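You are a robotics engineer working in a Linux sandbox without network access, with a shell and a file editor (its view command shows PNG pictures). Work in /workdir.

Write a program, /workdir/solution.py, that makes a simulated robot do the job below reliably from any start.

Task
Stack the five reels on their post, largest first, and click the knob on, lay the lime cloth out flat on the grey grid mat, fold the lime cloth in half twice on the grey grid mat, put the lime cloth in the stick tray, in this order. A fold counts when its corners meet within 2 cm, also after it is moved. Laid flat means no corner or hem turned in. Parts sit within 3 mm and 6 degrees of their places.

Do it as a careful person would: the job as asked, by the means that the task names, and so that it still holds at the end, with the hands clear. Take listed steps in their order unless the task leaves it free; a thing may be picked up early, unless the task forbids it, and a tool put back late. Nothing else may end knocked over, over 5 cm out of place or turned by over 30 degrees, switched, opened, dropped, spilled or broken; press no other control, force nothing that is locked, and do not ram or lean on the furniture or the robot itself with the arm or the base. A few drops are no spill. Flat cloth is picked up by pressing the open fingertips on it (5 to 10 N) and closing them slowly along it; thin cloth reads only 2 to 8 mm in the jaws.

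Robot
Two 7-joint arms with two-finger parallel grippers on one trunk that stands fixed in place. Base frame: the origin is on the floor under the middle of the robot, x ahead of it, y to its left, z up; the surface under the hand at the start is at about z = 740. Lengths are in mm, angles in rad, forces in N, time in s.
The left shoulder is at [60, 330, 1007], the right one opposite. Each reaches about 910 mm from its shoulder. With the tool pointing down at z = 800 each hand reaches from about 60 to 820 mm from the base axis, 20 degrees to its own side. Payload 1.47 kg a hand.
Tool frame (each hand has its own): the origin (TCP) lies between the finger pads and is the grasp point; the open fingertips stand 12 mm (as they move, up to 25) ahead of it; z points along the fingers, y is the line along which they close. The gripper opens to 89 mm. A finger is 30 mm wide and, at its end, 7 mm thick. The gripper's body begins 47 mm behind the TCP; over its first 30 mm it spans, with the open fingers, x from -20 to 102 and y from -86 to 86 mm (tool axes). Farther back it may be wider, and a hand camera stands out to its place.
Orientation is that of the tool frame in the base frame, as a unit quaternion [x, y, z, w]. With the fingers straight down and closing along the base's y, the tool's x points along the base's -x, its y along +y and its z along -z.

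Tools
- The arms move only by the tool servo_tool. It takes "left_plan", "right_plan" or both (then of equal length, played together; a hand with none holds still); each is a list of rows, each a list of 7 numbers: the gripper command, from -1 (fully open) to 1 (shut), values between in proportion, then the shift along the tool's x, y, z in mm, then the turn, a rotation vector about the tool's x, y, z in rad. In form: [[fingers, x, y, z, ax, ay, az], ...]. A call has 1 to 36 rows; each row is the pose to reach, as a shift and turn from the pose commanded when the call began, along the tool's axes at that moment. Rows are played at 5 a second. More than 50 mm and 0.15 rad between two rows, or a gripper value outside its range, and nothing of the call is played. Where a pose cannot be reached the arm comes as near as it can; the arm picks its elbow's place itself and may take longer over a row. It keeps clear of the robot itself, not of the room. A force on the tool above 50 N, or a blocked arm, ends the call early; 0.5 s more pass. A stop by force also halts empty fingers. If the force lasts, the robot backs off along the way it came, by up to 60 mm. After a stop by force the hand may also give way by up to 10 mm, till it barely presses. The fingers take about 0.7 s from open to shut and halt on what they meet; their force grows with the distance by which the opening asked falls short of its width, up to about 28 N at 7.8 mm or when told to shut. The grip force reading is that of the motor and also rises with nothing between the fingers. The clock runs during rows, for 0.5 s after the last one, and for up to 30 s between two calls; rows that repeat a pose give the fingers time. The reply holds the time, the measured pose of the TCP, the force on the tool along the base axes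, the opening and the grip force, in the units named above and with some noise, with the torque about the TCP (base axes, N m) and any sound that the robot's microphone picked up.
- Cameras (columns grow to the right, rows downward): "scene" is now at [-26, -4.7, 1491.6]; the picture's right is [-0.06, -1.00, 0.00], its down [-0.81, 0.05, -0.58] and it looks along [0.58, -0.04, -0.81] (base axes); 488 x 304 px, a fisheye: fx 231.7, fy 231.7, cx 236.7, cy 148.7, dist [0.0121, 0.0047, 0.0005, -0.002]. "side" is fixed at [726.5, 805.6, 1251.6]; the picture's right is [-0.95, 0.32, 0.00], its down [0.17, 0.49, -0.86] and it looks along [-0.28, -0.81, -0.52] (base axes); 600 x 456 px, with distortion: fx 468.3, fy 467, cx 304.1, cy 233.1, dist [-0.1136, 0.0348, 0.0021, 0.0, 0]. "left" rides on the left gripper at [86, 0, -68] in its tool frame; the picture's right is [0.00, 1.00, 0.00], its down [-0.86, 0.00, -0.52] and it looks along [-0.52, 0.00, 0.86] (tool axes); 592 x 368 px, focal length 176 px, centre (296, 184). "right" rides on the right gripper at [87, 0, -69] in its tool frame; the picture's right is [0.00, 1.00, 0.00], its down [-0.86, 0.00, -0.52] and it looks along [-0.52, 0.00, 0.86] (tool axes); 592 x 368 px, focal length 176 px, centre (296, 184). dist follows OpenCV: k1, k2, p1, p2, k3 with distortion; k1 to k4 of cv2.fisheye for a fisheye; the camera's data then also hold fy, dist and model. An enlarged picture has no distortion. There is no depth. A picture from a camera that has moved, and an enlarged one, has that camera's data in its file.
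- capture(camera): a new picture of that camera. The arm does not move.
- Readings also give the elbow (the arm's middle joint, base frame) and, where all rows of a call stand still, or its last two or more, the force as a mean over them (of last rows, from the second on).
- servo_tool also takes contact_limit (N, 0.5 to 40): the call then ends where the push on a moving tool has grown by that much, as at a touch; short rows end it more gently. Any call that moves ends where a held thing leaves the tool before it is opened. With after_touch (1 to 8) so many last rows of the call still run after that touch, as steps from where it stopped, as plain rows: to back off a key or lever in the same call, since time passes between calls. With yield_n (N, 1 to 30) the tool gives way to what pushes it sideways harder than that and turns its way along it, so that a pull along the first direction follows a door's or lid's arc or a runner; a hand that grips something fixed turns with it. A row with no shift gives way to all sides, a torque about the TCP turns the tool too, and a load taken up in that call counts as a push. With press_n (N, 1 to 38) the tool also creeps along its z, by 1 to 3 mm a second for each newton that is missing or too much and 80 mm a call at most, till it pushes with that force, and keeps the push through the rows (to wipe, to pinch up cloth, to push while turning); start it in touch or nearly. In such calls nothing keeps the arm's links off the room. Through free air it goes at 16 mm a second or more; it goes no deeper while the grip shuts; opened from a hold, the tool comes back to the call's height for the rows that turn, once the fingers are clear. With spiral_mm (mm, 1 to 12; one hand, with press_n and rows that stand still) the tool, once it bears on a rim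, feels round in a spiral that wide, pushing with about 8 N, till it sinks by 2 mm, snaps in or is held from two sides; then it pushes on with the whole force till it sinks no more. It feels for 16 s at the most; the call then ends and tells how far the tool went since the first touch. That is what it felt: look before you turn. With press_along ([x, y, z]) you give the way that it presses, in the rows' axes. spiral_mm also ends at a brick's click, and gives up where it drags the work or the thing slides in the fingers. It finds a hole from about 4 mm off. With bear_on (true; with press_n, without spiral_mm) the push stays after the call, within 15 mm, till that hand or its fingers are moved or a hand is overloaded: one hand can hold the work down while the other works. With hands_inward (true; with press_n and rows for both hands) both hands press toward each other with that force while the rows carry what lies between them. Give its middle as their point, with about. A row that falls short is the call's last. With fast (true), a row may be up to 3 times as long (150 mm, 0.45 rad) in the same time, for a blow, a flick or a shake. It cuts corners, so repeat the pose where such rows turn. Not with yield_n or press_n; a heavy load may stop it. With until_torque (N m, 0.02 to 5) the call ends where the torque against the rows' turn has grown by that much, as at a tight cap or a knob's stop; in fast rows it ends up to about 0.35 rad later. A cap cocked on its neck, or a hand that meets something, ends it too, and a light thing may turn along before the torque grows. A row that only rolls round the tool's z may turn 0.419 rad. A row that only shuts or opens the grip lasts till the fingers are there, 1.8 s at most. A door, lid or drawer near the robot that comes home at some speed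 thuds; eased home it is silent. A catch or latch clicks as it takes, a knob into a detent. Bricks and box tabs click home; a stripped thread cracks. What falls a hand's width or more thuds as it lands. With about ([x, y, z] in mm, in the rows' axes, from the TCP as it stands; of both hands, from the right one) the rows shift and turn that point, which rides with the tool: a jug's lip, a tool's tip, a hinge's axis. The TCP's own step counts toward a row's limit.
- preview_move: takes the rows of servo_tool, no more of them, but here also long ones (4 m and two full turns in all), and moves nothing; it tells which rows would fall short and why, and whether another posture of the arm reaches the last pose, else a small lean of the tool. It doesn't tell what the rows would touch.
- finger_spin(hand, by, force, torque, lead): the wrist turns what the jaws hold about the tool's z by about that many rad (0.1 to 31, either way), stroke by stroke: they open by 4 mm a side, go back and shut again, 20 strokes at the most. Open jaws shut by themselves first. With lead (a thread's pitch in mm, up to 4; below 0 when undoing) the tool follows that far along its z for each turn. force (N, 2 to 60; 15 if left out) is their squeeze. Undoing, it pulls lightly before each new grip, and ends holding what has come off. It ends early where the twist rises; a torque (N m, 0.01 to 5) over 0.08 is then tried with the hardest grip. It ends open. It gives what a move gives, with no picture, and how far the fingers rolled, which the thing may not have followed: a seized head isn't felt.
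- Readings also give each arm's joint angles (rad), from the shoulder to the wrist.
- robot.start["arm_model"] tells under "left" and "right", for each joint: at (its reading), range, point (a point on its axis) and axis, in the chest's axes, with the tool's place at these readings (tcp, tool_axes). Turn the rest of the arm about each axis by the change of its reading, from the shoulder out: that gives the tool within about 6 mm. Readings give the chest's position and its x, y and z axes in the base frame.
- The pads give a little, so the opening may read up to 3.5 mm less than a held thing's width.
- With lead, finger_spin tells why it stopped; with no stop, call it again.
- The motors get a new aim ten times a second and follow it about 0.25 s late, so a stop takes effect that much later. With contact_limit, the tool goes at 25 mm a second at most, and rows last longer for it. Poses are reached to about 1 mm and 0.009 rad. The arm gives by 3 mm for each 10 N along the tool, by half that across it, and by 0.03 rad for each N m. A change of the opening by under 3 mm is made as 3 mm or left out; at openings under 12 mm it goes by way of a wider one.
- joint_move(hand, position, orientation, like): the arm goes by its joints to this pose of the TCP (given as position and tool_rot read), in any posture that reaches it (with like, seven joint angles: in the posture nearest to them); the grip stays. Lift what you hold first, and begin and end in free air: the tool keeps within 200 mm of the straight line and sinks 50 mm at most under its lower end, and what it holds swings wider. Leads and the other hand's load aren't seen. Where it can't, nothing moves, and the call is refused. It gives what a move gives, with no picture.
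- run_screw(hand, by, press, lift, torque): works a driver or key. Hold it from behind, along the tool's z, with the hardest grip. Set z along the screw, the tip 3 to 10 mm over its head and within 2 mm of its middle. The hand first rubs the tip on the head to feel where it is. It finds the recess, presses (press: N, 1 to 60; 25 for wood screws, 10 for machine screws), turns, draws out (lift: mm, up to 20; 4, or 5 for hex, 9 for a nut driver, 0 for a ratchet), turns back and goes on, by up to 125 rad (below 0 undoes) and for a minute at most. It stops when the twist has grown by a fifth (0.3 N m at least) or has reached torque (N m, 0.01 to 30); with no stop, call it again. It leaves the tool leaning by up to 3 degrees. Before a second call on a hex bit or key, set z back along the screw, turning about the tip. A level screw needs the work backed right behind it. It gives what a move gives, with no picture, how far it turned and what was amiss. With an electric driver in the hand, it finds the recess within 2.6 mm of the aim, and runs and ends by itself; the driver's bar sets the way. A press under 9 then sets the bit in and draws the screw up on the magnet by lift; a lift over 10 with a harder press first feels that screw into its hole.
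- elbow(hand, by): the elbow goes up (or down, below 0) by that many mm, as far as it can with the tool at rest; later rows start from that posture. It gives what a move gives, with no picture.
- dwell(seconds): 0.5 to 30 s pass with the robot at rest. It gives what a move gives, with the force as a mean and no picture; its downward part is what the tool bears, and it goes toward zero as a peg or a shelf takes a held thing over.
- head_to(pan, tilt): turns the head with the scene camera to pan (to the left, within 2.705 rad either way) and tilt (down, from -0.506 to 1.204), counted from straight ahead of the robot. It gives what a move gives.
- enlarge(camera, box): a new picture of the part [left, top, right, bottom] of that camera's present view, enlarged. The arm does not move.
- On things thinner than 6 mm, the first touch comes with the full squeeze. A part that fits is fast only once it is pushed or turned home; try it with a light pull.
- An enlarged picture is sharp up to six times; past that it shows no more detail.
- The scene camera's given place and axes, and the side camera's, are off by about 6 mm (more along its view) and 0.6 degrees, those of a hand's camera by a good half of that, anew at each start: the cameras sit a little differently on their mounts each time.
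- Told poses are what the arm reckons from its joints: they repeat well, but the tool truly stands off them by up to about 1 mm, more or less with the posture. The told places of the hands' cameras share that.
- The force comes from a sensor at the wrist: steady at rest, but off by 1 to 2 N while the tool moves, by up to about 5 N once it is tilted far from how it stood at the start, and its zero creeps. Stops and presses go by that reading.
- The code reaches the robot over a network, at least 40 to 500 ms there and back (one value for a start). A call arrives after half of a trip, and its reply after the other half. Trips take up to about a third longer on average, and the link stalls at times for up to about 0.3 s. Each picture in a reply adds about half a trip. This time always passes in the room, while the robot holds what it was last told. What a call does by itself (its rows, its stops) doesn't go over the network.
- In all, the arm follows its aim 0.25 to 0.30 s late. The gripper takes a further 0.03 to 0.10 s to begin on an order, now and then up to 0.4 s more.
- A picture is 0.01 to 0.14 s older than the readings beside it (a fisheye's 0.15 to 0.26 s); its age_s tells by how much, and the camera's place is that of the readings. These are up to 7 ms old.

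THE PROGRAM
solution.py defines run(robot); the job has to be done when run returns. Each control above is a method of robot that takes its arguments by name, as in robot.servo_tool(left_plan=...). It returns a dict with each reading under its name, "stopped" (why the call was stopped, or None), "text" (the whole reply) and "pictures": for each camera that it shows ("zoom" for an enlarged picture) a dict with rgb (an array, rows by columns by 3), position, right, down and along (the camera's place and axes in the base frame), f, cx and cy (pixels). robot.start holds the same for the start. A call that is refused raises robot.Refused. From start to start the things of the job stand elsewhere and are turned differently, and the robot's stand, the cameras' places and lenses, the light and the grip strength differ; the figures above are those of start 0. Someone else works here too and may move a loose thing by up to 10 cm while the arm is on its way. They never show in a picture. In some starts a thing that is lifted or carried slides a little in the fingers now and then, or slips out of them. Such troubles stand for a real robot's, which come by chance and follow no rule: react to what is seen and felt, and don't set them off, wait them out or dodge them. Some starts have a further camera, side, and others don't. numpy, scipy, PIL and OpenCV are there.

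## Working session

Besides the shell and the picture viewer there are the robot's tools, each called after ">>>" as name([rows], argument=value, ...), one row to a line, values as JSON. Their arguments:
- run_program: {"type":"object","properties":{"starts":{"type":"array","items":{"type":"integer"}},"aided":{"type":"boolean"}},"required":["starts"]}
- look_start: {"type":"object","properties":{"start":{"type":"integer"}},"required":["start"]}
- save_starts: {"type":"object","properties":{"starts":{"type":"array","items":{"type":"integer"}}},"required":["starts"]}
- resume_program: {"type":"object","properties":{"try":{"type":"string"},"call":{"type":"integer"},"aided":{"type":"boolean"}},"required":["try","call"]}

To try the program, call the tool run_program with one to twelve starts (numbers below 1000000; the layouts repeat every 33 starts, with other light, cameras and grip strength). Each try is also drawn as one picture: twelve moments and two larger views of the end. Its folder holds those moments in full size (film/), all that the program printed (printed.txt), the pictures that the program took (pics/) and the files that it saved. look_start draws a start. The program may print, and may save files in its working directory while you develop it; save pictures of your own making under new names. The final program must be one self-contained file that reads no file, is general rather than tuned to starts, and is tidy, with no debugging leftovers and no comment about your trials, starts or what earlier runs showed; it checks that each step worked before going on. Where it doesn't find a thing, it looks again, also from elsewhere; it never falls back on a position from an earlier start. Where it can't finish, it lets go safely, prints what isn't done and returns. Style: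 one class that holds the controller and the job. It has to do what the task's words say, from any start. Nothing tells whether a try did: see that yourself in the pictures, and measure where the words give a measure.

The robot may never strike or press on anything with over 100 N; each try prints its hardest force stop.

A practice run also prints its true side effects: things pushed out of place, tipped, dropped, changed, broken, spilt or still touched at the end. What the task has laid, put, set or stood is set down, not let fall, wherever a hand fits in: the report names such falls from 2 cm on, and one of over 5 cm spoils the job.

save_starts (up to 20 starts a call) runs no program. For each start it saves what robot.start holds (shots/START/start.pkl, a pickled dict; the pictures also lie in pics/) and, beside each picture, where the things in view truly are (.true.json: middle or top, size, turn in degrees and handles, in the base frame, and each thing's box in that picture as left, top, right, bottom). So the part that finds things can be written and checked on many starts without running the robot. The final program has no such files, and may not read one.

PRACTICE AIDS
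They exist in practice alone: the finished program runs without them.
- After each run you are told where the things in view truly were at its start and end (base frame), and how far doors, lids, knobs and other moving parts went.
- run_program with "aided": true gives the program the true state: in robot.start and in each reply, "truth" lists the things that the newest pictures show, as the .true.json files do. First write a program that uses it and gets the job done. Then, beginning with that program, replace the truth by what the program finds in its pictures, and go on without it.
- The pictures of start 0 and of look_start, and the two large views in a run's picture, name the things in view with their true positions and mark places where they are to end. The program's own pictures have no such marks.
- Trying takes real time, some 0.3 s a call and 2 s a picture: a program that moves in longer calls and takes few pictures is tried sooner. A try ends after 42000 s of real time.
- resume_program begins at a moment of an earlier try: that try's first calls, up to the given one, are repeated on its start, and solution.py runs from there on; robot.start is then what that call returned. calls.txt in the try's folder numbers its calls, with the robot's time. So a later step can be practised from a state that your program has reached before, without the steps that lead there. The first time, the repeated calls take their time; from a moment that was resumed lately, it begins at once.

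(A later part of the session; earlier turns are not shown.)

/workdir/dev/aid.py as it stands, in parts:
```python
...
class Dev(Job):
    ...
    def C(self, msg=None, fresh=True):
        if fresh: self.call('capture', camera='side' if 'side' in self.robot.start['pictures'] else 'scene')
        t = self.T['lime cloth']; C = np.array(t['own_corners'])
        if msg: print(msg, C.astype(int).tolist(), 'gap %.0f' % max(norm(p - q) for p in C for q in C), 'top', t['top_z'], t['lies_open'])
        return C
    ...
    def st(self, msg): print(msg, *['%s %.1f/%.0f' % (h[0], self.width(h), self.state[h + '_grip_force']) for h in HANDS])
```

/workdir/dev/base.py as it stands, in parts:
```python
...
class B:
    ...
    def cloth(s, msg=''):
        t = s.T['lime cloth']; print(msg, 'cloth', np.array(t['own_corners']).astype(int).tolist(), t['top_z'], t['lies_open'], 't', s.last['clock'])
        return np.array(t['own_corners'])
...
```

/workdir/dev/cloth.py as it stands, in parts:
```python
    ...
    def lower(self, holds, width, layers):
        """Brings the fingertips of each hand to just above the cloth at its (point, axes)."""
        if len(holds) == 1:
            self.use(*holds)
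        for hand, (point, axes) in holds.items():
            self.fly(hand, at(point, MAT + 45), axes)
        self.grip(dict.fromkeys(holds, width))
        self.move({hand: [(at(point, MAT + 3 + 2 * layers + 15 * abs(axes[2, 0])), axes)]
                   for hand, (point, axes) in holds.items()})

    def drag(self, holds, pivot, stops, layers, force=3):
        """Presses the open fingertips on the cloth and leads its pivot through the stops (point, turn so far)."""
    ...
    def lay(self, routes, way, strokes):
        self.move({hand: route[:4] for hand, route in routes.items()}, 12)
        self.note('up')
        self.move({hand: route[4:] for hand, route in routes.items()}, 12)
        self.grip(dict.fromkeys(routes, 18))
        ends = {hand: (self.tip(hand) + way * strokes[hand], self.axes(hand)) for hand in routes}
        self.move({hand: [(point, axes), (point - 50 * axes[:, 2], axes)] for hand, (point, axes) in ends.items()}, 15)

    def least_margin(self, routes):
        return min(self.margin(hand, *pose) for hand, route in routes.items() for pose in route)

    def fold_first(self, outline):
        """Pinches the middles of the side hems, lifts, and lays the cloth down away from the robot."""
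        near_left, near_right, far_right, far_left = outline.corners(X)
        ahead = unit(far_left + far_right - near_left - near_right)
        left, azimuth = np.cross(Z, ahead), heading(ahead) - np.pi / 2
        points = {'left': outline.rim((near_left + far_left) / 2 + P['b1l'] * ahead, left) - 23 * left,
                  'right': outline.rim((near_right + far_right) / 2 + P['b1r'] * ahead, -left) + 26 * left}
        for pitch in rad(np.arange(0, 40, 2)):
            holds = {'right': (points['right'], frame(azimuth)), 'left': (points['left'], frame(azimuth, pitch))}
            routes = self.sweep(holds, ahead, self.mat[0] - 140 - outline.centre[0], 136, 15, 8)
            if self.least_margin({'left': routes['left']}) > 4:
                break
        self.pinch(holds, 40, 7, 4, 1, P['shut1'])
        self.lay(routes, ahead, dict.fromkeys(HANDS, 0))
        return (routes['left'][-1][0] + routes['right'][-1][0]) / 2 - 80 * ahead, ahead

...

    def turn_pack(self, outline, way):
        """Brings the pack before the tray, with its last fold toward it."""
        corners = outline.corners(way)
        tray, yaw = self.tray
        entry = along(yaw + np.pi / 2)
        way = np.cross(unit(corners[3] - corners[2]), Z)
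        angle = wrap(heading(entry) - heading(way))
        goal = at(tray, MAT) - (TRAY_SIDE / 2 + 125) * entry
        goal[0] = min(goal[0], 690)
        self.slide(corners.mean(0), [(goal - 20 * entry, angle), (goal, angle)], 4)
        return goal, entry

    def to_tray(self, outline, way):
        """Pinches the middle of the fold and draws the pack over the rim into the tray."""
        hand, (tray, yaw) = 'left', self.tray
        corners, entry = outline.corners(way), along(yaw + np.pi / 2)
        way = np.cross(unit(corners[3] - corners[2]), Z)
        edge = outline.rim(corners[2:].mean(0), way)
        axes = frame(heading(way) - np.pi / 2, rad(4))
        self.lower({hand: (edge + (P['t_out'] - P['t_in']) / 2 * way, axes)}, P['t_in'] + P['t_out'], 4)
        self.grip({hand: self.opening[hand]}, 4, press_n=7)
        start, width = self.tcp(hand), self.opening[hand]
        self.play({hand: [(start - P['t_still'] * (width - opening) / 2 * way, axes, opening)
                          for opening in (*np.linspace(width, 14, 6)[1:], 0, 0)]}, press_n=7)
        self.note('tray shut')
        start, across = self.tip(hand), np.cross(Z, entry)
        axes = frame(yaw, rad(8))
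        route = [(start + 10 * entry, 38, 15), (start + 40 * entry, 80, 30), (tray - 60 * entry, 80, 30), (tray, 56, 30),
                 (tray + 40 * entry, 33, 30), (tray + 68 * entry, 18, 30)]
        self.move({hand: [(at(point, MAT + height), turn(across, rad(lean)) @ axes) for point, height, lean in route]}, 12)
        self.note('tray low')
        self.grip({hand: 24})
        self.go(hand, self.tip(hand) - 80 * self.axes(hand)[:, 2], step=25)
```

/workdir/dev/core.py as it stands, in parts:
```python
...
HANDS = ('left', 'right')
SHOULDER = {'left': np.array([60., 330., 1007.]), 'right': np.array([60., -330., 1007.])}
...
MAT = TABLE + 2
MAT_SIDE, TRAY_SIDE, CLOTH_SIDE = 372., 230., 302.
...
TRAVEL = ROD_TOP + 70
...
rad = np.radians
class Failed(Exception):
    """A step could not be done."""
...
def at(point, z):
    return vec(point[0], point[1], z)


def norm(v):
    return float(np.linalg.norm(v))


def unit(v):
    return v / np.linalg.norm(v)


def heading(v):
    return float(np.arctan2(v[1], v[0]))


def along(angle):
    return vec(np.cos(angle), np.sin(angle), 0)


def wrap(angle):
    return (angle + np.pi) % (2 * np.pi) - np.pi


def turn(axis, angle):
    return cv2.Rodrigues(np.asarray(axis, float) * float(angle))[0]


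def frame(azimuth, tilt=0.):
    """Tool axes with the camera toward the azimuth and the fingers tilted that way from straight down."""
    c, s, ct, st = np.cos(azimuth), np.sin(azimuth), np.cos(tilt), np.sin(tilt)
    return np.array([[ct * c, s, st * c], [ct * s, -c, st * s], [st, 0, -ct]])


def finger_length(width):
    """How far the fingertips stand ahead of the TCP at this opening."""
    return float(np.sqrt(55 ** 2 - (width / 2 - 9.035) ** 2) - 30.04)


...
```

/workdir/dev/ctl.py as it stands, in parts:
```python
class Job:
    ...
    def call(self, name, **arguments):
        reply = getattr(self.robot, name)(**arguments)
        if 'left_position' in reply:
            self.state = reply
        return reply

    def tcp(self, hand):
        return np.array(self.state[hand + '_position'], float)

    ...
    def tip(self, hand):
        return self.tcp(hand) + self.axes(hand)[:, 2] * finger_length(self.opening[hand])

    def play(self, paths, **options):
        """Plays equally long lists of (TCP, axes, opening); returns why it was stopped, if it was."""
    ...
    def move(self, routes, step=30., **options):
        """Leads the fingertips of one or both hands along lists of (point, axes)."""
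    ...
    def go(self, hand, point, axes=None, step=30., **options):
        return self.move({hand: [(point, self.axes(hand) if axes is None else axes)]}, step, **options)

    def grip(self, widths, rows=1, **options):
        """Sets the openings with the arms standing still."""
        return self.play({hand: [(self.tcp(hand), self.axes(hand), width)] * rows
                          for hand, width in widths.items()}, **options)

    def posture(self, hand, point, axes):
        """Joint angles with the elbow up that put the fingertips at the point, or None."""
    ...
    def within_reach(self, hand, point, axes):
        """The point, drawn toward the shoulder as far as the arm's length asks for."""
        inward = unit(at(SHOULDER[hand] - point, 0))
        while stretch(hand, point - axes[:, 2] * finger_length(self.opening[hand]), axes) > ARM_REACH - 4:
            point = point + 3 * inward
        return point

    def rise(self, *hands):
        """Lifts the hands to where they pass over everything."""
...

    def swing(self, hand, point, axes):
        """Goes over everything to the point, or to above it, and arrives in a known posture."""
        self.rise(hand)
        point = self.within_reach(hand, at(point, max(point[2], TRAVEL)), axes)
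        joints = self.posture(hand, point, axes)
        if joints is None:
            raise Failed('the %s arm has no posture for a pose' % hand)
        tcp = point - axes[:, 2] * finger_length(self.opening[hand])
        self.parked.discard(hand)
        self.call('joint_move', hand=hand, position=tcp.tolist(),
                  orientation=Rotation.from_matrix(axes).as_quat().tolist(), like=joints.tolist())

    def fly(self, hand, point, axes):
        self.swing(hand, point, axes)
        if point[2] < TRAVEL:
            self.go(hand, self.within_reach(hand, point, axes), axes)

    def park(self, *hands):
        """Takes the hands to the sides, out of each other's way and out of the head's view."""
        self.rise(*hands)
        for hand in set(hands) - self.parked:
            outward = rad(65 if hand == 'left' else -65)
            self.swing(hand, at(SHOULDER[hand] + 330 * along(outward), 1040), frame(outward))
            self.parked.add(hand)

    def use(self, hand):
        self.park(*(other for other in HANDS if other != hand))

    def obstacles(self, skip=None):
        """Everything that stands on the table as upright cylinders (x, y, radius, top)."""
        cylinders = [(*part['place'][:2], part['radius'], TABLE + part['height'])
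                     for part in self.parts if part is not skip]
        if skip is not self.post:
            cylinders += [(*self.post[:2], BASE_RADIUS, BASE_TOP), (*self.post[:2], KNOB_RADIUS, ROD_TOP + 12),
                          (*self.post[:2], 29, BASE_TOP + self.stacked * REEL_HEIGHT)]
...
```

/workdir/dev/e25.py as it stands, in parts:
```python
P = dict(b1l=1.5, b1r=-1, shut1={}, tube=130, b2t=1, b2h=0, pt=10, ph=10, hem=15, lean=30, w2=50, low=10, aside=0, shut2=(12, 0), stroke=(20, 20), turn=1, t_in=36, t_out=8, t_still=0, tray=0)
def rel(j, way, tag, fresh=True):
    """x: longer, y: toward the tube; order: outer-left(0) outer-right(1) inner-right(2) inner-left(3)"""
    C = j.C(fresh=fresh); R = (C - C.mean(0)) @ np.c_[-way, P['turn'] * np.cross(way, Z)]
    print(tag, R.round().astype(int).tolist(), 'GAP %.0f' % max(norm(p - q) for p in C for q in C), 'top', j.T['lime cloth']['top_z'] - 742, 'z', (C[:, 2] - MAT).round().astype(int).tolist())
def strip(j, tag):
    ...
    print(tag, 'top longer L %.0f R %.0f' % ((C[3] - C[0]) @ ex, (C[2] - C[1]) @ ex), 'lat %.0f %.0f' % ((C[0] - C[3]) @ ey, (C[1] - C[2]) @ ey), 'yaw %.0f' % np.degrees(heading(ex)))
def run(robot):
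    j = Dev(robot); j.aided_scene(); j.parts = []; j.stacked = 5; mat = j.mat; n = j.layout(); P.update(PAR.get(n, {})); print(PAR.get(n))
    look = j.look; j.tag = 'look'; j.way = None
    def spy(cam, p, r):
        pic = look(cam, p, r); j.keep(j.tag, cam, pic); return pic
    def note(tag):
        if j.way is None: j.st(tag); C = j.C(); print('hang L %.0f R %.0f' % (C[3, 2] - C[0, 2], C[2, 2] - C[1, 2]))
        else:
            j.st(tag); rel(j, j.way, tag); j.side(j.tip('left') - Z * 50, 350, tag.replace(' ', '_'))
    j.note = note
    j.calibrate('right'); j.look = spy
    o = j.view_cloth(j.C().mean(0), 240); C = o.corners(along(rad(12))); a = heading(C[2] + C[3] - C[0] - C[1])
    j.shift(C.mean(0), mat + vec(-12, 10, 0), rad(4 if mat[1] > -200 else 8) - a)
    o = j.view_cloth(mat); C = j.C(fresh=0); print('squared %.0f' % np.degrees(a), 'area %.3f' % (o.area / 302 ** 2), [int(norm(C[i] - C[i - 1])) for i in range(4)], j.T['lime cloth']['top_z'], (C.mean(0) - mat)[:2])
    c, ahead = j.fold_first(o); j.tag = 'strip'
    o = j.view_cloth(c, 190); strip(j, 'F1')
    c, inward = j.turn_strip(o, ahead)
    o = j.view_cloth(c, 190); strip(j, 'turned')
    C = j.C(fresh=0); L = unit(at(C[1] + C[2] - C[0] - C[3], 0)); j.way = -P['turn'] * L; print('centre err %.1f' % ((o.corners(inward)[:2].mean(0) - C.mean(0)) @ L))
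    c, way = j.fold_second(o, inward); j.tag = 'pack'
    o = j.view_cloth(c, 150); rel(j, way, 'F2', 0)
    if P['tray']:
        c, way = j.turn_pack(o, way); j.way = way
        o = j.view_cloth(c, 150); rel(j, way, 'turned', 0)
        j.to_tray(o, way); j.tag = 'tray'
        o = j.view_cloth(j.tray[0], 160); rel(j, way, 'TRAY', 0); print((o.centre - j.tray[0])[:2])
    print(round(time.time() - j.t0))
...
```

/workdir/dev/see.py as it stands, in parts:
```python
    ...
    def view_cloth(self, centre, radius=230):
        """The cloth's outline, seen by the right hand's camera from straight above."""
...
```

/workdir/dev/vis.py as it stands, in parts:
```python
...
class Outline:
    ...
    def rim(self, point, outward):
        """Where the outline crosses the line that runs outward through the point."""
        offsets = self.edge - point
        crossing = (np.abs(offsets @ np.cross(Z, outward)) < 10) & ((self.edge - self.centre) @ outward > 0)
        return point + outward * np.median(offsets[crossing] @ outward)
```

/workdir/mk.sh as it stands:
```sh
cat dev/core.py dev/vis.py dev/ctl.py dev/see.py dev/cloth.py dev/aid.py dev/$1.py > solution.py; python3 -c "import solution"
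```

View /workdir/pics/m.png

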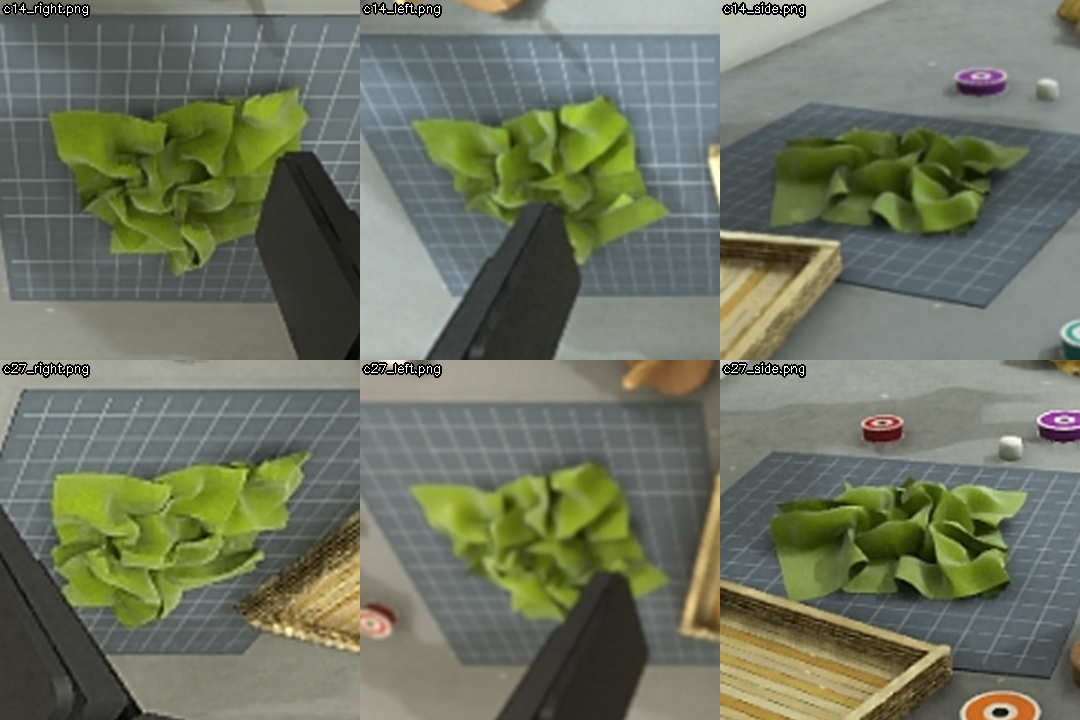

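```bash
cd /workdir
python3 - <<'EOF'
s=open('dev/ctl.py').read()
old=s[s.index("    def swing"):s.index("    def park")]
new='''    def fly(self, hand, point, axes):
        """Goes over everything to the point and arrives in a known posture."""
        self.rise(hand)
        self.parked.discard(hand)
        above, inward = at(point, max(point[2], TRAVEL)), unit(at(SHOULDER[hand] - point, 0))
        for back in (0, 60, 130, 200):
            via = self.within_reach(hand, above + back * (inward + Z / 4), axes)
            joints = self.posture(hand, via, axes)
            if joints is None:
                continue
            try:
                self.call('joint_move', hand=hand, like=joints.tolist(),
                          position=(via - axes[:, 2] * finger_length(self.opening[hand])).tolist(),
                          orientation=Rotation.from_matrix(axes).as_quat().tolist())
            except self.robot.Refused:
                continue
            if back or point[2] < TRAVEL:
                self.move({hand: [(self.within_reach(hand, goal, axes), axes) for goal in (above, point)]})
            return
        raise Failed('the %s arm finds no way to a pose' % hand)

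'''
s=s.replace(old,new).replace("self.swing(hand, at(SHOULDER","self.fly(hand, at(SHOULDER")
open('dev/ctl.py','w').write(s)
s=open('dev/cloth.py').read()
s=s.replace('''        for hand, (point, axes) in holds.items():
            self.fly(hand, at(point, MAT + 45), axes)
''','''        for hand in sorted(holds, key=self.parked.__contains__):
            self.fly(hand, at(holds[hand][0], MAT + 45), holds[hand][1])
''')
s=s.replace("self.lay(routes, ahead, dict.fromkeys(HANDS, 0))","self.lay(routes, ahead, dict(zip(HANDS, P['stroke1'])))")
s=s.replace("136, 15, 8)\n            if self.least_margin({'left': routes['left']}) > 4:","136, 15, P['low1'])\n            if self.least_margin({'left': routes['left']}) > 4:")
s=s[:s.index("    def turn_pack")]+'''    def to_tray(self, outline, way):
        """Pinches the middle of the last fold, swings the pack round and draws it over the rim into the tray."""
        hand, (tray, yaw) = 'left', self.tray
        corners, entry = outline.corners(way), along(yaw + np.pi / 2)
        way = np.cross(unit(corners[3] - corners[2]), Z)
        edge = outline.rim(corners[2:].mean(0), way)
        axes, width = frame(heading(way) - np.pi / 2), P['t_in'] + P['t_out']
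        self.lower({hand: (edge + (P['t_out'] - P['t_in']) / 2 * way, axes)}, width, 4)
        self.grip({hand: width}, 4, press_n=P['t_f'])
        start = self.tcp(hand)
        self.play({hand: [(start - P['t_still'] * (width - opening) / 2 * way, axes, opening)
                          for opening in (*np.linspace(width, 14, 6)[1:], 0, 0)]}, press_n=P['t_f'])
        self.note('tray shut')
        pivot, before = self.tip(hand) - 75 * way, at(tray, MAT) - (TRAY_SIDE / 2 + 40) * entry
        route = [(self.tip(hand) + 8 * way, 30, way, 10)]
        for share in np.linspace(.1, 1, 10):
            facing = turn(Z, share * wrap(heading(entry) - heading(way))) @ way
            route.append((pivot + (8 + 20 * share) * way * (1 - share) + 75 * facing + 20 * share * entry, 30 + 15 * share, facing, 15))
        route += [(before, 80, entry, 30), (tray - 60 * entry, 80, entry, 30), (tray, 56, entry, 30),
                  (tray + 40 * entry, 33, entry, 30), (tray + 66 * entry, 18, entry, 30)]
        route = [(at(point, MAT + height), turn(np.cross(Z, facing), rad(lean)) @ frame(heading(facing) - np.pi / 2, rad(8 * (height > 45 or lean > 15))))
                 for point, height, facing, lean in route]
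        self.move({hand: route[:11]}, 12)
        self.note('tray turned')
        self.move({hand: route[11:]}, 12)
        self.grip({hand: 24})
        self.move({hand: [(self.tip(hand) + P['t_stroke'] * entry - back * self.axes(hand)[:, 2], self.axes(hand)) for back in (0, 80)]}, 20)
        return entry
'''
open('dev/cloth.py','w').write(s)
s=open('dev/e25.py').read()
s=s.replace("shut2=(12, 0), stroke=(20, 20), turn=1","shut2=(0, 0), stroke=(20, 20), turn=-1, stroke1=(0, 0), low1=8, t_f=7, t_stroke=0").replace("tube=130","tube=134").replace("t_still=0, tray=0","t_still=1, tray=1")
s=s.replace("j.st(tag); rel(j, j.way, tag);","w = j.way if tag != 'tray turned' else Y; rel(j, w, tag + ' %.1f %.1f' % (j.width('left'), j.width('right')));")
s=s.replace("if j.way is None: j.st(tag); C = j.C(); print('hang L %.0f R %.0f' % (C[3, 2] - C[0, 2], C[2, 2] - C[1, 2]))\n        else:","if j.way is not None:")
s=s.replace('''        c, way = j.turn_pack(o, way); j.way = way
        o = j.view_cloth(c, 150); rel(j, way, 'turned', 0)
        j.to_tray(o, way); j.tag = 'tray'
''','''        way = j.to_tray(o, way); j.tag = 'tray'
''').replace("'z', (C[:, 2] - MAT).round().astype(int).tolist())","'z', *(C[:, 2] - MAT).round().astype(int))")
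s=s.replace("print('squared %.0f' % np.degrees(a), 'area %.3f' % (o.area / 302 ** 2), [int(norm(C[i] - C[i - 1])) for i in range(4)], j.T['lime cloth']['top_z'], (C.mean(0) - mat)[:2])","print('area %.3f' % (o.area / 302 ** 2))")
s=s.replace("def run(robot):\n","def run(robot):\n    try: go(robot)\n    except Exception as e:\n        import traceback; print('ERR', repr(e), [f.name for f in traceback.extract_tb(e.__traceback__)][2:6])\ndef go(robot):\n")
s=s[:s.index('PAR = ')]+'''PAR = {3: dict(), 8: dict(shut2=(12, 0), b2t=4, t_in=24, t_out=6), 18: dict(b2t=3, stroke1=(0, 20)), 9: dict(w2=42, stroke1=(20, 20), t_still=0, t_in=24, t_out=6),
   21: dict(shut2=(12, 0), b2t=4, w2=42, stroke1=(0, 20), low1=6), 26: dict(b2t=-2, t_still=.5)}
'''
open('dev/e25.py','w').write(s)
EOF
sh mk.sh e25
```

```text
(no output)
```

>>> run_program(starts=[3,8,18,9,21,26], aided=true)

```text
start 3: the program ran to its end; ended at 208 s after 109 calls; force stops 0; side effects: none; picture: runs/041_start3/film.png
truly, at the start (base frame, mm): ribbon post middle [318.0, 161.0, 794.0], turned -91.0 degrees; purple satin reel middle [535.0, -385.0, 748.0], turned 10.0 degrees; orange satin reel middle [374.0, -50.0, 748.0], turned -8.0 degrees; red satin reel middle [377.0, -178.0, 748.0], turned 31.0 degrees; teal satin reel middle [489.0, 247.0, 748.0], turned -4.0 degrees; pink satin reel middle [544.0, -313.0, 748.0], turned 133.0 degrees; post knob middle [877.0, -278.0, 750.0], turned -115.0 degrees; lime cloth middle [628.0, -20.0, 742.0], its own corners [[460.0, 125.0, 743.0], [483.0, -177.0, 743.0], [786.0, -159.0, 743.0], [763.0, 142.0, 745.0]], 100% lying open; grey grid mat top [635.0, -55.0, 742.0], turned 90.0 degrees; stick tray top [666.0, 278.0, 744.0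], turned -92.0 degrees; stick tray middle [666.0, 278.0, 752.0], turned -92.0 degrees
truly, at the end (base frame, mm): ribbon post middle [318.0, 161.0, 794.0], turned -91.0 degrees; purple satin reel middle [535.0, -385.0, 748.0], turned 10.0 degrees; orange satin reel middle [374.0, -50.0, 748.0], turned -8.0 degrees; red satin reel middle [377.0, -178.0, 748.0], turned 31.0 degrees; teal satin reel middle [489.0, 247.0, 748.0], turned -4.0 degrees; pink satin reel middle [544.0, -313.0, 748.0], turned 133.0 degrees; post knob middle [877.0, -278.0, 750.0], turned -115.0 degrees; lime cloth middle [582.0, -70.0, 749.0], its own corners [[646.0, 17.0, 744.0], [640.0, 20.0, 743.0], [665.0, -61.0, 743.0], [673.0, -51.0, 743.0]], 30% lying open; grey grid mat top [635.0, -55.0, 742.0], turned 90.0 degrees; stick tray top [666.0, 278.0, 744.0], turned -92.0 degrees; stick tray middle [666.0, 278.0, 752.0], turned -92.0 degrees; shipping label middle [702.0, 575.0, 815.0], turned -90.0 degrees; brown shipping carton right bottom flap middle [412.0, 785.0, 745.0], turned to -0.0 degrees (shut 90.0, open 0.0); red tape gun middle [466.0, 594.0, 769.0], turned 10.0 degrees; brown shipping carton back bottom flap middle [408.0, 820.0, 752.0], turned to 0.0 degrees (shut 90.0, open 0.0); label feeder middle [728.0, 575.0, 777.0], turned -90.0 degrees
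truly, parts that move: brown shipping carton right bottom flap turns from 90 (shut) to 0 (open) degrees: -0 at the start, -0 to -0 on the way, -0 at the end; brown shipping carton back bottom flap turns from 90 (shut) to 0 (open) degrees: 0 at the start, 0 to 0 on the way, 0 at the end; brown shipping carton right top flap turns from 90 (shut) to 0 (open) degrees: -0 at the start, -0 to -0 on the way, -0 at the end; brown shipping carton back top flap turns from 90 (shut) to 0 (open) degrees: 0 at the start, 0 to 0 on the way, 0 at the end
{}
area 0.978
F1 top longer L 3 R 6 lat 7 3 yaw 4
turned top longer L 3 R 7 lat 7 5 yaw -88
centre err -1.5
up 2.0 2.8 [[28, -28], [0, -26], [-39, 26], [10, 27]] GAP 87 top 165.0 z 16 15 1 1
F2 [[-5, -32], [-15, -40], [4, 40], [16, 32]] GAP 81 top 33.0 z 2 1 1 1
tray shut 8.4 18.0 [[-7, -34], [-18, -39], [8, 41], [16, 32]] GAP 84 top 31.0 z 2 1 1 1
  stop: servo_tool stopped in row 8 (left hand): the held thing left the tool; the commanded pose i
tray turned 0.0 18.0 [[-36, 10], [-39, 16], [42, -9], [32, -17]] GAP 85 top 31.0 z 2 1 1 1
ERR Failed('the cloth is not in view') ['view_cloth', '__init__']

start 8: the program ran to its end; ended at 231 s after 108 calls; force stops 0; side effects: none; picture: runs/041_start8/film.png
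truly, at the start (base frame, mm): ribbon post middle [460.0, 185.0, 794.0], turned -73.0 degrees; purple satin reel middle [621.0, -325.0, 748.0], turned 4.0 degrees; orange satin reel middle [367.0, 30.0, 748.0], turned -27.0 degrees; red satin reel middle [489.0, -325.0, 748.0], turned -115.0 degrees; teal satin reel middle [468.0, 303.0, 748.0], turned 63.0 degrees; pink satin reel middle [399.0, -233.0, 748.0], turned -51.0 degrees; post knob middle [751.0, -301.0, 750.0], turned -149.0 degrees; lime cloth middle [650.0, -61.0, 742.0], its own corners [[507.0, 109.0, 743.0], [482.0, -193.0, 743.0], [784.0, -223.0, 743.0], [808.0, 78.0, 745.0]], 100% lying open; grey grid mat top [635.0, -55.0, 742.0], turned 90.0 degrees; stick tray top [675.0, 275.0, 744.0], turned -91.0 degrees; stick tray middle [675.0, 275.0, 752.0], turned -91.0 degrees
truly, at the end (base frame, mm): ribbon post middle [460.0, 185.0, 794.0], turned -73.0 degrees; purple satin reel middle [621.0, -325.0, 748.0], turned 4.0 degrees; orange satin reel middle [367.0, 30.0, 748.0], turned -27.0 degrees; red satin reel middle [489.0, -325.0, 748.0], turned -115.0 degrees; teal satin reel middle [468.0, 303.0, 748.0], turned 63.0 degrees; pink satin reel middle [399.0, -233.0, 748.0], turned -51.0 degrees; post knob middle [751.0, -301.0, 750.0], turned -149.0 degrees; lime cloth middle [670.0, 270.0, 752.0], its own corners [[758.0, 224.0, 745.0], [726.0, 206.0, 745.0], [741.0, 174.0, 745.0], [696.0, 182.0, 746.0]], 30% lying open; grey grid mat top [635.0, -55.0, 742.0], turned 90.0 degrees; stick tray top [675.0, 275.0, 744.0], turned -91.0 degrees; stick tray middle [675.0, 275.0, 752.0], turned -91.0 degrees; shipping label middle [702.0, 575.0, 815.0], turned -90.0 degrees; brown shipping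 carton right bottom flap middle [412.0, 785.0, 745.0], turned to -0.0 degrees (shut 90.0, open 0.0); red tape gun middle [466.0, 594.0, 769.0], turned 10.0 degrees; brown shipping carton back bottom flap middle [408.0, 820.0, 752.0], turned to 0.0 degrees (shut 90.0, open 0.0); label feeder middle [728.0, 575.0, 777.0], turned -90.0 degrees
truly, parts that move: brown shipping carton right bottom flap turns from 90 (shut) to 0 (open) degrees: -0 at the start, -0 to -0 on the way, -0 at the end; brown shipping carton back bottom flap turns from 90 (shut) to 0 (open) degrees: 0 at the start, 0 to 0 on the way, 0 at the end; brown shipping carton right top flap turns from 90 (shut) to 0 (open) degrees: -0 at the start, -0 to -0 on the way, -0 at the end; brown shipping carton back top flap turns from 90 (shut) to 0 (open) degrees: 0 at the start, 0 to 0 on the way, 0 at the end
{'shut2': (12, 0), 'b2t': 4, 't_in': 24, 't_out': 6}
area 0.977
F1 top longer L 6 R 4 lat 5 2 yaw 4
turned top longer L 6 R 6 lat 5 5 yaw -89
centre err -0.7
up 2.0 12.0 [[28, -4], [-56, -4], [36, -11], [-8, 19]] GAP 96 top 163.0 z 32 42 17 12
F2 [[-8, -7], [-10, 8], [2, -24], [16, 24]] GAP 50 top 34.0 z 2 1 1 2
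tray shut 2.0 18.0 [[-10, -9], [-10, 9], [3, -24], [17, 24]] GAP 50 top 30.0 z 2 1 1 2
tray turned 1.5 18.0 [[-12, -12], [-10, 6], [8, -22], [14, 28]] GAP 50 top 48.0 z 2 1 1 2
TRAY [[-28, -27], [-9, 4], [22, -11], [15, 34]] GAP 75 top 28.0 z 3 3 3 4
[ -1.8 -10.2]
400

start 18: the program ran to its end; ended at 215 s after 109 calls; force stops 0; side effects: none; picture: runs/041_start18/film.png
truly, at the start (base frame, mm): ribbon post middle [446.0, -254.0, 794.0], turned -83.0 degrees; purple satin reel middle [573.0, -582.0, 748.0], turned -124.0 degrees; orange satin reel middle [359.0, -8.0, 748.0], turned 4.0 degrees; red satin reel middle [705.0, -574.0, 748.0], turned -8.0 degrees; teal satin reel middle [565.0, 114.0, 748.0], turned 121.0 degrees; pink satin reel middle [472.0, -477.0, 748.0], turned -93.0 degrees; post knob middle [585.0, -464.0, 750.0], turned -1.0 degrees; lime cloth middle [689.0, -234.0, 742.0], its own corners [[512.0, -100.0, 743.0], [555.0, -399.0, 743.0], [856.0, -362.0, 743.0], [813.0, -63.0, 745.0]], 100% lying open; grey grid mat top [685.0, -255.0, 742.0], turned 90.0 degrees; stick tray top [735.0, 70.0, 744.0], turned -90.0 degrees; stick tray middle [735.0, 70.0, 752.0], turned -90.0 degrees
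truly, at the end (base frame, mm): ribbon post middle [446.0, -254.0, 794.0], turned -83.0 degrees; purple satin reel middle [573.0, -582.0, 748.0], turned -124.0 degrees; orange satin reel middle [359.0, -8.0, 748.0], turned 4.0 degrees; red satin reel middle [705.0, -574.0, 748.0], turned -8.0 degrees; teal satin reel middle [565.0, 114.0, 748.0], turned 121.0 degrees; pink satin reel middle [472.0, -477.0, 748.0], turned -93.0 degrees; post knob middle [585.0, -464.0, 750.0], turned -1.0 degrees; lime cloth middle [716.0, 57.0, 750.0], its own corners [[815.0, 15.0, 745.0], [796.0, 11.0, 745.0], [783.0, -27.0, 745.0], [777.0, -27.0, 745.0]], 29% lying open; grey grid mat top [685.0, -255.0, 742.0], turned 90.0 degrees; stick tray top [735.0, 70.0, 744.0], turned -90.0 degrees; stick tray middle [735.0, 70.0, 752.0], turned -90.0 degrees; shipping label middle [752.0, 375.0, 815.0], turned -90.0 degrees; label feeder middle [778.0, 375.0, 777.0], turned -90.0 degrees; brown shipping carton back bottom flap middle [458.0, 620.0, 752.0], turned to 0.0 degrees (shut 90.0, open 0.0); brown shipping carton right bottom flap middle [462.0, 585.0, 745.0], turned to -0.0 degrees (shut 90.0, open 0.0); red tape gun middle [516.0, 394.0, 769.0], turned 10.0 degrees
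truly, parts that move: brown shipping carton back bottom flap turns from 90 (shut) to 0 (open) degrees: 0 at the start, 0 to 0 on the way, 0 at the end; brown shipping carton right bottom flap turns from 90 (shut) to 0 (open) degrees: -0 at the start, -0 to -0 on the way, -0 at the end; brown shipping carton front bottom flap turns from 90 (shut) to 0 (open) degrees: 0 at the start, 0 to 0 on the way, 0 at the end; brown shipping carton left bottom flap turns from 90 (shut) to 0 (open) degrees: 0 at the start, 0 to 0 on the way, 0 at the end; brown shipping carton right top flap turns from 90 (shut) to 0 (open) degrees: -0 at the start, -0 to -0 on the way, -0 at the end
{'b2t': 3, 'stroke1': (0, 20)}
  SHORT servo_tool left hand out of reach, approached as far as the arm can: row 2 (row 2: the arm is stretched; short 
  SHORT servo_tool left hand out of reach, approached as far as the arm can: row 1 (row 1: the arm is stretched; short 
  SHORT servo_tool left hand out of reach, approached as far as the arm can: row 2 (row 2: the arm is stretched; short 
area 0.982
  SHORT servo_tool right hand out of reach, approached as far as the arm can: row 14 (row 14: the arm is stretched; sho
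  SHORT servo_tool right hand out of reach, approached as far as the arm can: row 1 (row 1: the arm is stretched; short
F1 top longer L 6 R 8 lat 8 1 yaw 8
turned top longer L 6 R 10 lat 7 5 yaw -69
centre err -0.7
up 2.7 1.6 [[12, 5], [-12, -6], [-10, -6], [10, 7]] GAP 26 top 165.0 z 14 17 7 11
F2 [[11, -2], [-30, -9], [7, 2], [12, 8]] GAP 45 top 26.0 z 2 1 1 1
  SHORT servo_tool left hand out of reach, approached as far as the arm can: row 2 (row 2: the arm is stretched; short 
  SHORT servo_tool left hand out of reach, approached as far as the arm can: row 5 (row 5: the arm is stretched; short 
tray shut 13.7 17.6 [[11, -2], [-30, -9], [8, 2], [11, 9]] GAP 45 top 21.0 z 2 1 1 1
tray turned 2.0 17.9 [[-8, -12], [-25, 2], [15, 2], [18, 6]] GAP 43 top 54.0 z 1 1 1 1
TRAY [[-22, -22], [-18, -3], [20, 10], [20, 16]] GAP 57 top 33.0 z 3 3 3 3
[-19.  -12.3]
424

start 9: the program ran to its end; ended at 235 s after 112 calls; force stops 0; side effects: none; picture: runs/041_start9/film.png
truly, at the start (base frame, mm): ribbon post middle [397.0, 255.0, 794.0], turned -34.0 degrees; purple satin reel middle [553.0, -371.0, 748.0], turned 69.0 degrees; orange satin reel middle [419.0, 4.0, 748.0], turned 179.0 degrees; red satin reel middle [310.0, -262.0, 748.0], turned -68.0 degrees; teal satin reel middle [595.0, 181.0, 748.0], turned -41.0 degrees; pink satin reel middle [894.0, -367.0, 748.0], turned 137.0 degrees; post knob middle [711.0, -328.0, 750.0], turned -4.0 degrees; lime cloth middle [724.0, -100.0, 742.0], its own corners [[547.0, 34.0, 743.0], [590.0, -266.0, 743.0], [891.0, -228.0, 741.0], [848.0, 71.0, 745.0]], 100% lying open; grey grid mat top [685.0, -105.0, 742.0], turned 90.0 degrees; stick tray top [765.0, 238.0, 744.0], turned -95.0 degrees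; stick tray middle [765.0, 238.0, 752.0], turned -95.0 degrees; yellow painting t-shirt middle [640.0, -719.0, 765.0], its own corners (two of the hem, then the upper outer ends) [[630.0, -742.0, 741.0], [624.0, -719.0, 793.0], [590.0, -803.0, 741.0], [600.0, -623.0, 741.0]], the middle of its top edge [767.0, -780.0, 747.0], 21% lying open; red tape gun middle [516.0, 544.0, 769.0], turned 10.0 degrees; shipping label middle [752.0, 525.0, 815.0], turned -90.0 degrees
truly, at the end (base frame, mm): ribbon post middle [397.0, 255.0, 794.0], turned -34.0 degrees; purple satin reel middle [553.0, -371.0, 748.0], turned 69.0 degrees; orange satin reel middle [419.0, 4.0, 748.0], turned 179.0 degrees; red satin reel middle [310.0, -262.0, 748.0], turned -68.0 degrees; teal satin reel middle [595.0, 181.0, 748.0], turned -41.0 degrees; pink satin reel middle [894.0, -367.0, 748.0], turned 137.0 degrees; post knob middle [711.0, -328.0, 750.0], turned -4.0 degrees; lime cloth middle [765.0, 236.0, 749.0], its own corners [[851.0, 170.0, 745.0], [829.0, 170.0, 745.0], [825.0, 161.0, 746.0], [816.0, 141.0, 745.0]], 29% lying open; grey grid mat top [685.0, -105.0, 742.0], turned 90.0 degrees; stick tray top [765.0, 238.0, 744.0], turned -95.0 degrees; brown shipping carton right bottom flap middle [462.0, 735.0, 745.0], turned to -0.0 degrees (shut 90.0, open 0.0); brown shipping carton back bottom flap middle [458.0, 770.0, 752.0], turned to 0.0 degrees (shut 90.0, open 0.0); stick tray middle [765.0, 238.0, 752.0], turned -95.0 degrees
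truly, parts that move: brown shipping carton right bottom flap turns from 90 (shut) to 0 (open) degrees: -0 at the start, -0 to -0 on the way, -0 at the end; brown shipping carton back bottom flap turns from 90 (shut) to 0 (open) degrees: 0 at the start, 0 to 0 on the way, 0 at the end; brown shipping carton right top flap turns from 90 (shut) to 0 (open) degrees: -0 at the start, -0 to -0 on the way, -0 at the end; brown shipping carton back top flap turns from 90 (shut) to 0 (open) degrees: 0 at the start, 0 to 0 on the way, 0 at the end
{'w2': 42, 'stroke1': (20, 20), 't_still': 0, 't_in': 24, 't_out': 6}
area 0.977
  SHORT servo_tool right hand out of reach, approached as far as the arm can: row 1 (row 1: the arm is stretched; short
F1 top longer L 5 R 7 lat 6 4 yaw 5
turned top longer L 5 R 8 lat 7 5 yaw -90
centre err -0.4
up 2.4 2.1 [[17, -2], [-15, -2], [-15, -4], [14, 8]] GAP 35 top 168.0 z 30 21 17 20
F2 [[9, -8], [-15, 1], [-7, 3], [14, 4]] GAP 29 top 28.0 z 2 1 1 1
tray shut 2.1 17.8 [[6, -8], [-14, 1], [-7, 3], [14, 5]] GAP 28 top 26.0 z 2 1 1 1
tray turned 2.1 17.8 [[6, -10], [-15, 2], [-6, 3], [15, 4]] GAP 30 top 55.0 z 2 1 1 1
ERR Failed('the cloth is not wholly in view') ['view_cloth']

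start 21: the program ran to its end; ended at 214 s after 112 calls; force stops 0; side effects: none; picture: runs/041_start21/film.png
truly, at the start (base frame, mm): ribbon post middle [347.0, 21.0, 794.0], turned 173.0 degrees; purple satin reel middle [508.0, -354.0, 748.0], turned 118.0 degrees; orange satin reel middle [338.0, 195.0, 748.0], turned -85.0 degrees; red satin reel middle [355.0, -192.0, 748.0], turned 7.0 degrees; teal satin reel middle [517.0, 346.0, 748.0], turned 27.0 degrees; pink satin reel middle [639.0, -334.0, 748.0], turned -146.0 degrees; post knob middle [577.0, -296.0, 750.0], turned 92.0 degrees; lime cloth middle [607.0, -84.0, 742.0], its own corners [[404.0, 4.0, 741.0], [516.0, -277.0, 741.0], [800.0, -170.0, 743.0], [688.0, 110.0, 745.0]], 100% lying open; grey grid mat top [635.0, -55.0, 742.0], turned 90.0 degrees; stick tray top [736.0, 294.0, 744.0], turned -91.0 degrees; stick tray middle [736.0, 294.0, 752.0], turned -91.0 degrees
truly, at the end (base frame, mm): ribbon post middle [347.0, 21.0, 794.0], turned 173.0 degrees; purple satin reel middle [508.0, -354.0, 748.0], turned 118.0 degrees; orange satin reel middle [338.0, 195.0, 748.0], turned -85.0 degrees; red satin reel middle [355.0, -192.0, 748.0], turned 7.0 degrees; teal satin reel middle [517.0, 346.0, 748.0], turned 27.0 degrees; pink satin reel middle [639.0, -334.0, 748.0], turned -146.0 degrees; post knob middle [577.0, -296.0, 750.0], turned 92.0 degrees; lime cloth middle [727.0, 313.0, 750.0], its own corners [[811.0, 247.0, 745.0], [796.0, 235.0, 745.0], [761.0, 226.0, 745.0], [760.0, 225.0, 745.0]], 26% lying open; grey grid mat top [635.0, -55.0, 742.0], turned 90.0 degrees; stick tray top [736.0, 294.0, 744.0], turned -91.0 degrees; brown shipping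 carton right bottom flap middle [412.0, 785.0, 745.0], turned to -0.0 degrees (shut 90.0, open 0.0); red tape gun middle [466.0, 594.0, 769.0], turned 10.0 degrees; brown shipping carton back bottom flap middle [408.0, 820.0, 752.0], turned to 0.0 degrees (shut 90.0, open 0.0); stick tray middle [736.0, 294.0, 752.0], turned -91.0 degrees
truly, parts that move: brown shipping carton right bottom flap turns from 90 (shut) to 0 (open) degrees: -0 at the start, -0 to -0 on the way, -0 at the end; brown shipping carton back bottom flap turns from 90 (shut) to 0 (open) degrees: 0 at the start, 0 to 0 on the way, 0 at the end; brown shipping carton right top flap turns from 90 (shut) to 0 (open) degrees: -0 at the start, -0 to -0 on the way, -0 at the end; brown shipping carton back top flap turns from 90 (shut) to 0 (open) degrees: 0 at the start, 0 to 0 on the way, 0 at the end
{'shut2': (12, 0), 'b2t': 4, 'w2': 42, 'stroke1': (0, 20), 'low1': 6}
area 0.980
F1 top longer L 6 R 1 lat 3 3 yaw 4
turned top longer L 5 R 1 lat 3 3 yaw -89
centre err -1.1
up 5.2 11.1 [[11, -18], [-6, 9], [-4, 7], [-1, 2]] GAP 34 top 167.0 z 38 26 20 23
F2 [[-4, -17], [-20, -7], [13, 15], [11, 8]] GAP 40 top 34.0 z 1 1 1 1
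tray shut 2.7 18.1 [[-4, -16], [-20, -9], [13, 16], [11, 9]] GAP 41 top 44.0 z 1 1 1 1
tray turned 2.7 18.1 [[-3, -19], [-16, -14], [9, 20], [9, 13]] GAP 42 top 79.0 z 1 1 1 1
ERR Failed('the cloth is not wholly in view') ['view_cloth']

start 26: the program ran to its end; ended at 226 s after 108 calls; force stops 0; side effects: none; picture: runs/041_start26/film.png
truly, at the start (base frame, mm): ribbon post middle [398.0, -158.0, 794.0], turned 105.0 degrees; purple satin reel middle [882.0, -304.0, 748.0], turned 32.0 degrees; orange satin reel middle [383.0, 9.0, 748.0], turned -22.0 degrees; red satin reel middle [321.0, -265.0, 748.0], turned 156.0 degrees; teal satin reel middle [494.0, 87.0, 748.0], turned -157.0 degrees; pink satin reel middle [550.0, -495.0, 748.0], turned 30.0 degrees; post knob middle [729.0, -546.0, 750.0], turned 110.0 degrees; lime cloth middle [655.0, -234.0, 742.0], its own corners [[454.0, -142.0, 743.0], [560.0, -425.0, 741.0], [846.0, -324.0, 741.0], [740.0, -41.0, 745.0]], 100% lying open; grey grid mat top [635.0, -205.0, 742.0], turned 90.0 degrees; stick tray top [676.0, 125.0, 744.0], turned -92.0 degrees; stick tray middle [676.0, 125.0, 752.0], turned -92.0 degrees; shipping label middle [702.0, 425.0, 815.0], turned -90.0 degrees; red tape gun middle [466.0, 444.0, 769.0], turned 10.0 degrees; label feeder middle [728.0, 425.0, 777.0], turned -90.0 degrees
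truly, at the end (base frame, mm): ribbon post middle [398.0, -158.0, 794.0], turned 105.0 degrees; purple satin reel middle [882.0, -304.0, 748.0], turned 32.0 degrees; orange satin reel middle [383.0, 9.0, 748.0], turned -22.0 degrees; red satin reel middle [321.0, -265.0, 748.0], turned 156.0 degrees; teal satin reel middle [494.0, 87.0, 748.0], turned -157.0 degrees; pink satin reel middle [550.0, -495.0, 748.0], turned 30.0 degrees; post knob middle [729.0, -546.0, 750.0], turned 110.0 degrees; lime cloth middle [673.0, 129.0, 748.0], its own corners [[754.0, 71.0, 745.0], [739.0, 47.0, 745.0], [721.0, 30.0, 745.0], [711.0, 42.0, 746.0]], 29% lying open; grey grid mat top [635.0, -205.0, 742.0], turned 90.0 degrees; stick tray top [676.0, 125.0, 744.0], turned -92.0 degrees; stick tray middle [676.0, 125.0, 752.0], turned -92.0 degrees; shipping label middle [702.0, 425.0, 815.0], turned -90.0 degrees; brown shipping carton back bottom flap middle [408.0, 670.0, 752.0], turned to 0.0 degrees (shut 90.0, open 0.0); label feeder middle [728.0, 425.0, 777.0], turned -90.0 degrees; red tape gun middle [466.0, 444.0, 769.0], turned 10.0 degrees; brown shipping carton back wall middle [502.0, 670.0, 752.0], turned to 178.0 degrees (shut 90.0, open 0.0)
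truly, parts that move: brown shipping carton back bottom flap turns from 90 (shut) to 0 (open) degrees: 0 at the start, 0 to 0 on the way, 0 at the end; brown shipping carton back wall turns from 90 (shut) to 0 (open) degrees: 178 at the start, 178 to 178 on the way, 178 at the end; brown shipping carton left bottom flap turns from 90 (shut) to 0 (open) degrees: 0 at the start, 0 to 0 on the way, 0 at the end; brown shipping carton front bottom flap turns from 90 (shut) to 0 (open) degrees: 0 at the start, 0 to 0 on the way, 0 at the end; brown shipping carton right top flap turns from 90 (shut) to 0 (open) degrees: -0 at the start, -0 to -0 on the way, -0 at the end; brown shipping carton back top flap turns from 90 (shut) to 0 (open) degrees: 0 at the start, 0 to 0 on the way, 0 at the end
{'b2t': -2, 't_still': 0.5}
area 0.975
F1 top longer L 7 R 5 lat 7 3 yaw 8
turned top longer L 7 R 7 lat 7 5 yaw -90
centre err 0.5
up 4.0 8.3 [[6, -1], [-2, -10], [-2, 0], [-2, 12]] GAP 23 top 164.0 z 15 19 10 13
F2 [[3, -4], [-15, -10], [7, 3], [5, 10]] GAP 28 top 35.0 z 3 1 1 2
tray shut 6.1 18.4 [[-1, -6], [-12, -9], [8, 4], [6, 11]] GAP 28 top 32.0 z 2 1 1 2
tray turned 2.4 18.4 [[-6, -9], [-11, -9], [10, 5], [6, 13]] GAP 28 top 55.0 z 1 1 1 2
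TRAY [[-24, -22], [0, -8], [18, 10], [6, 20]] GAP 53 top 30.0 z 3 3 3 4
[-3.5 -0.4]
419
```

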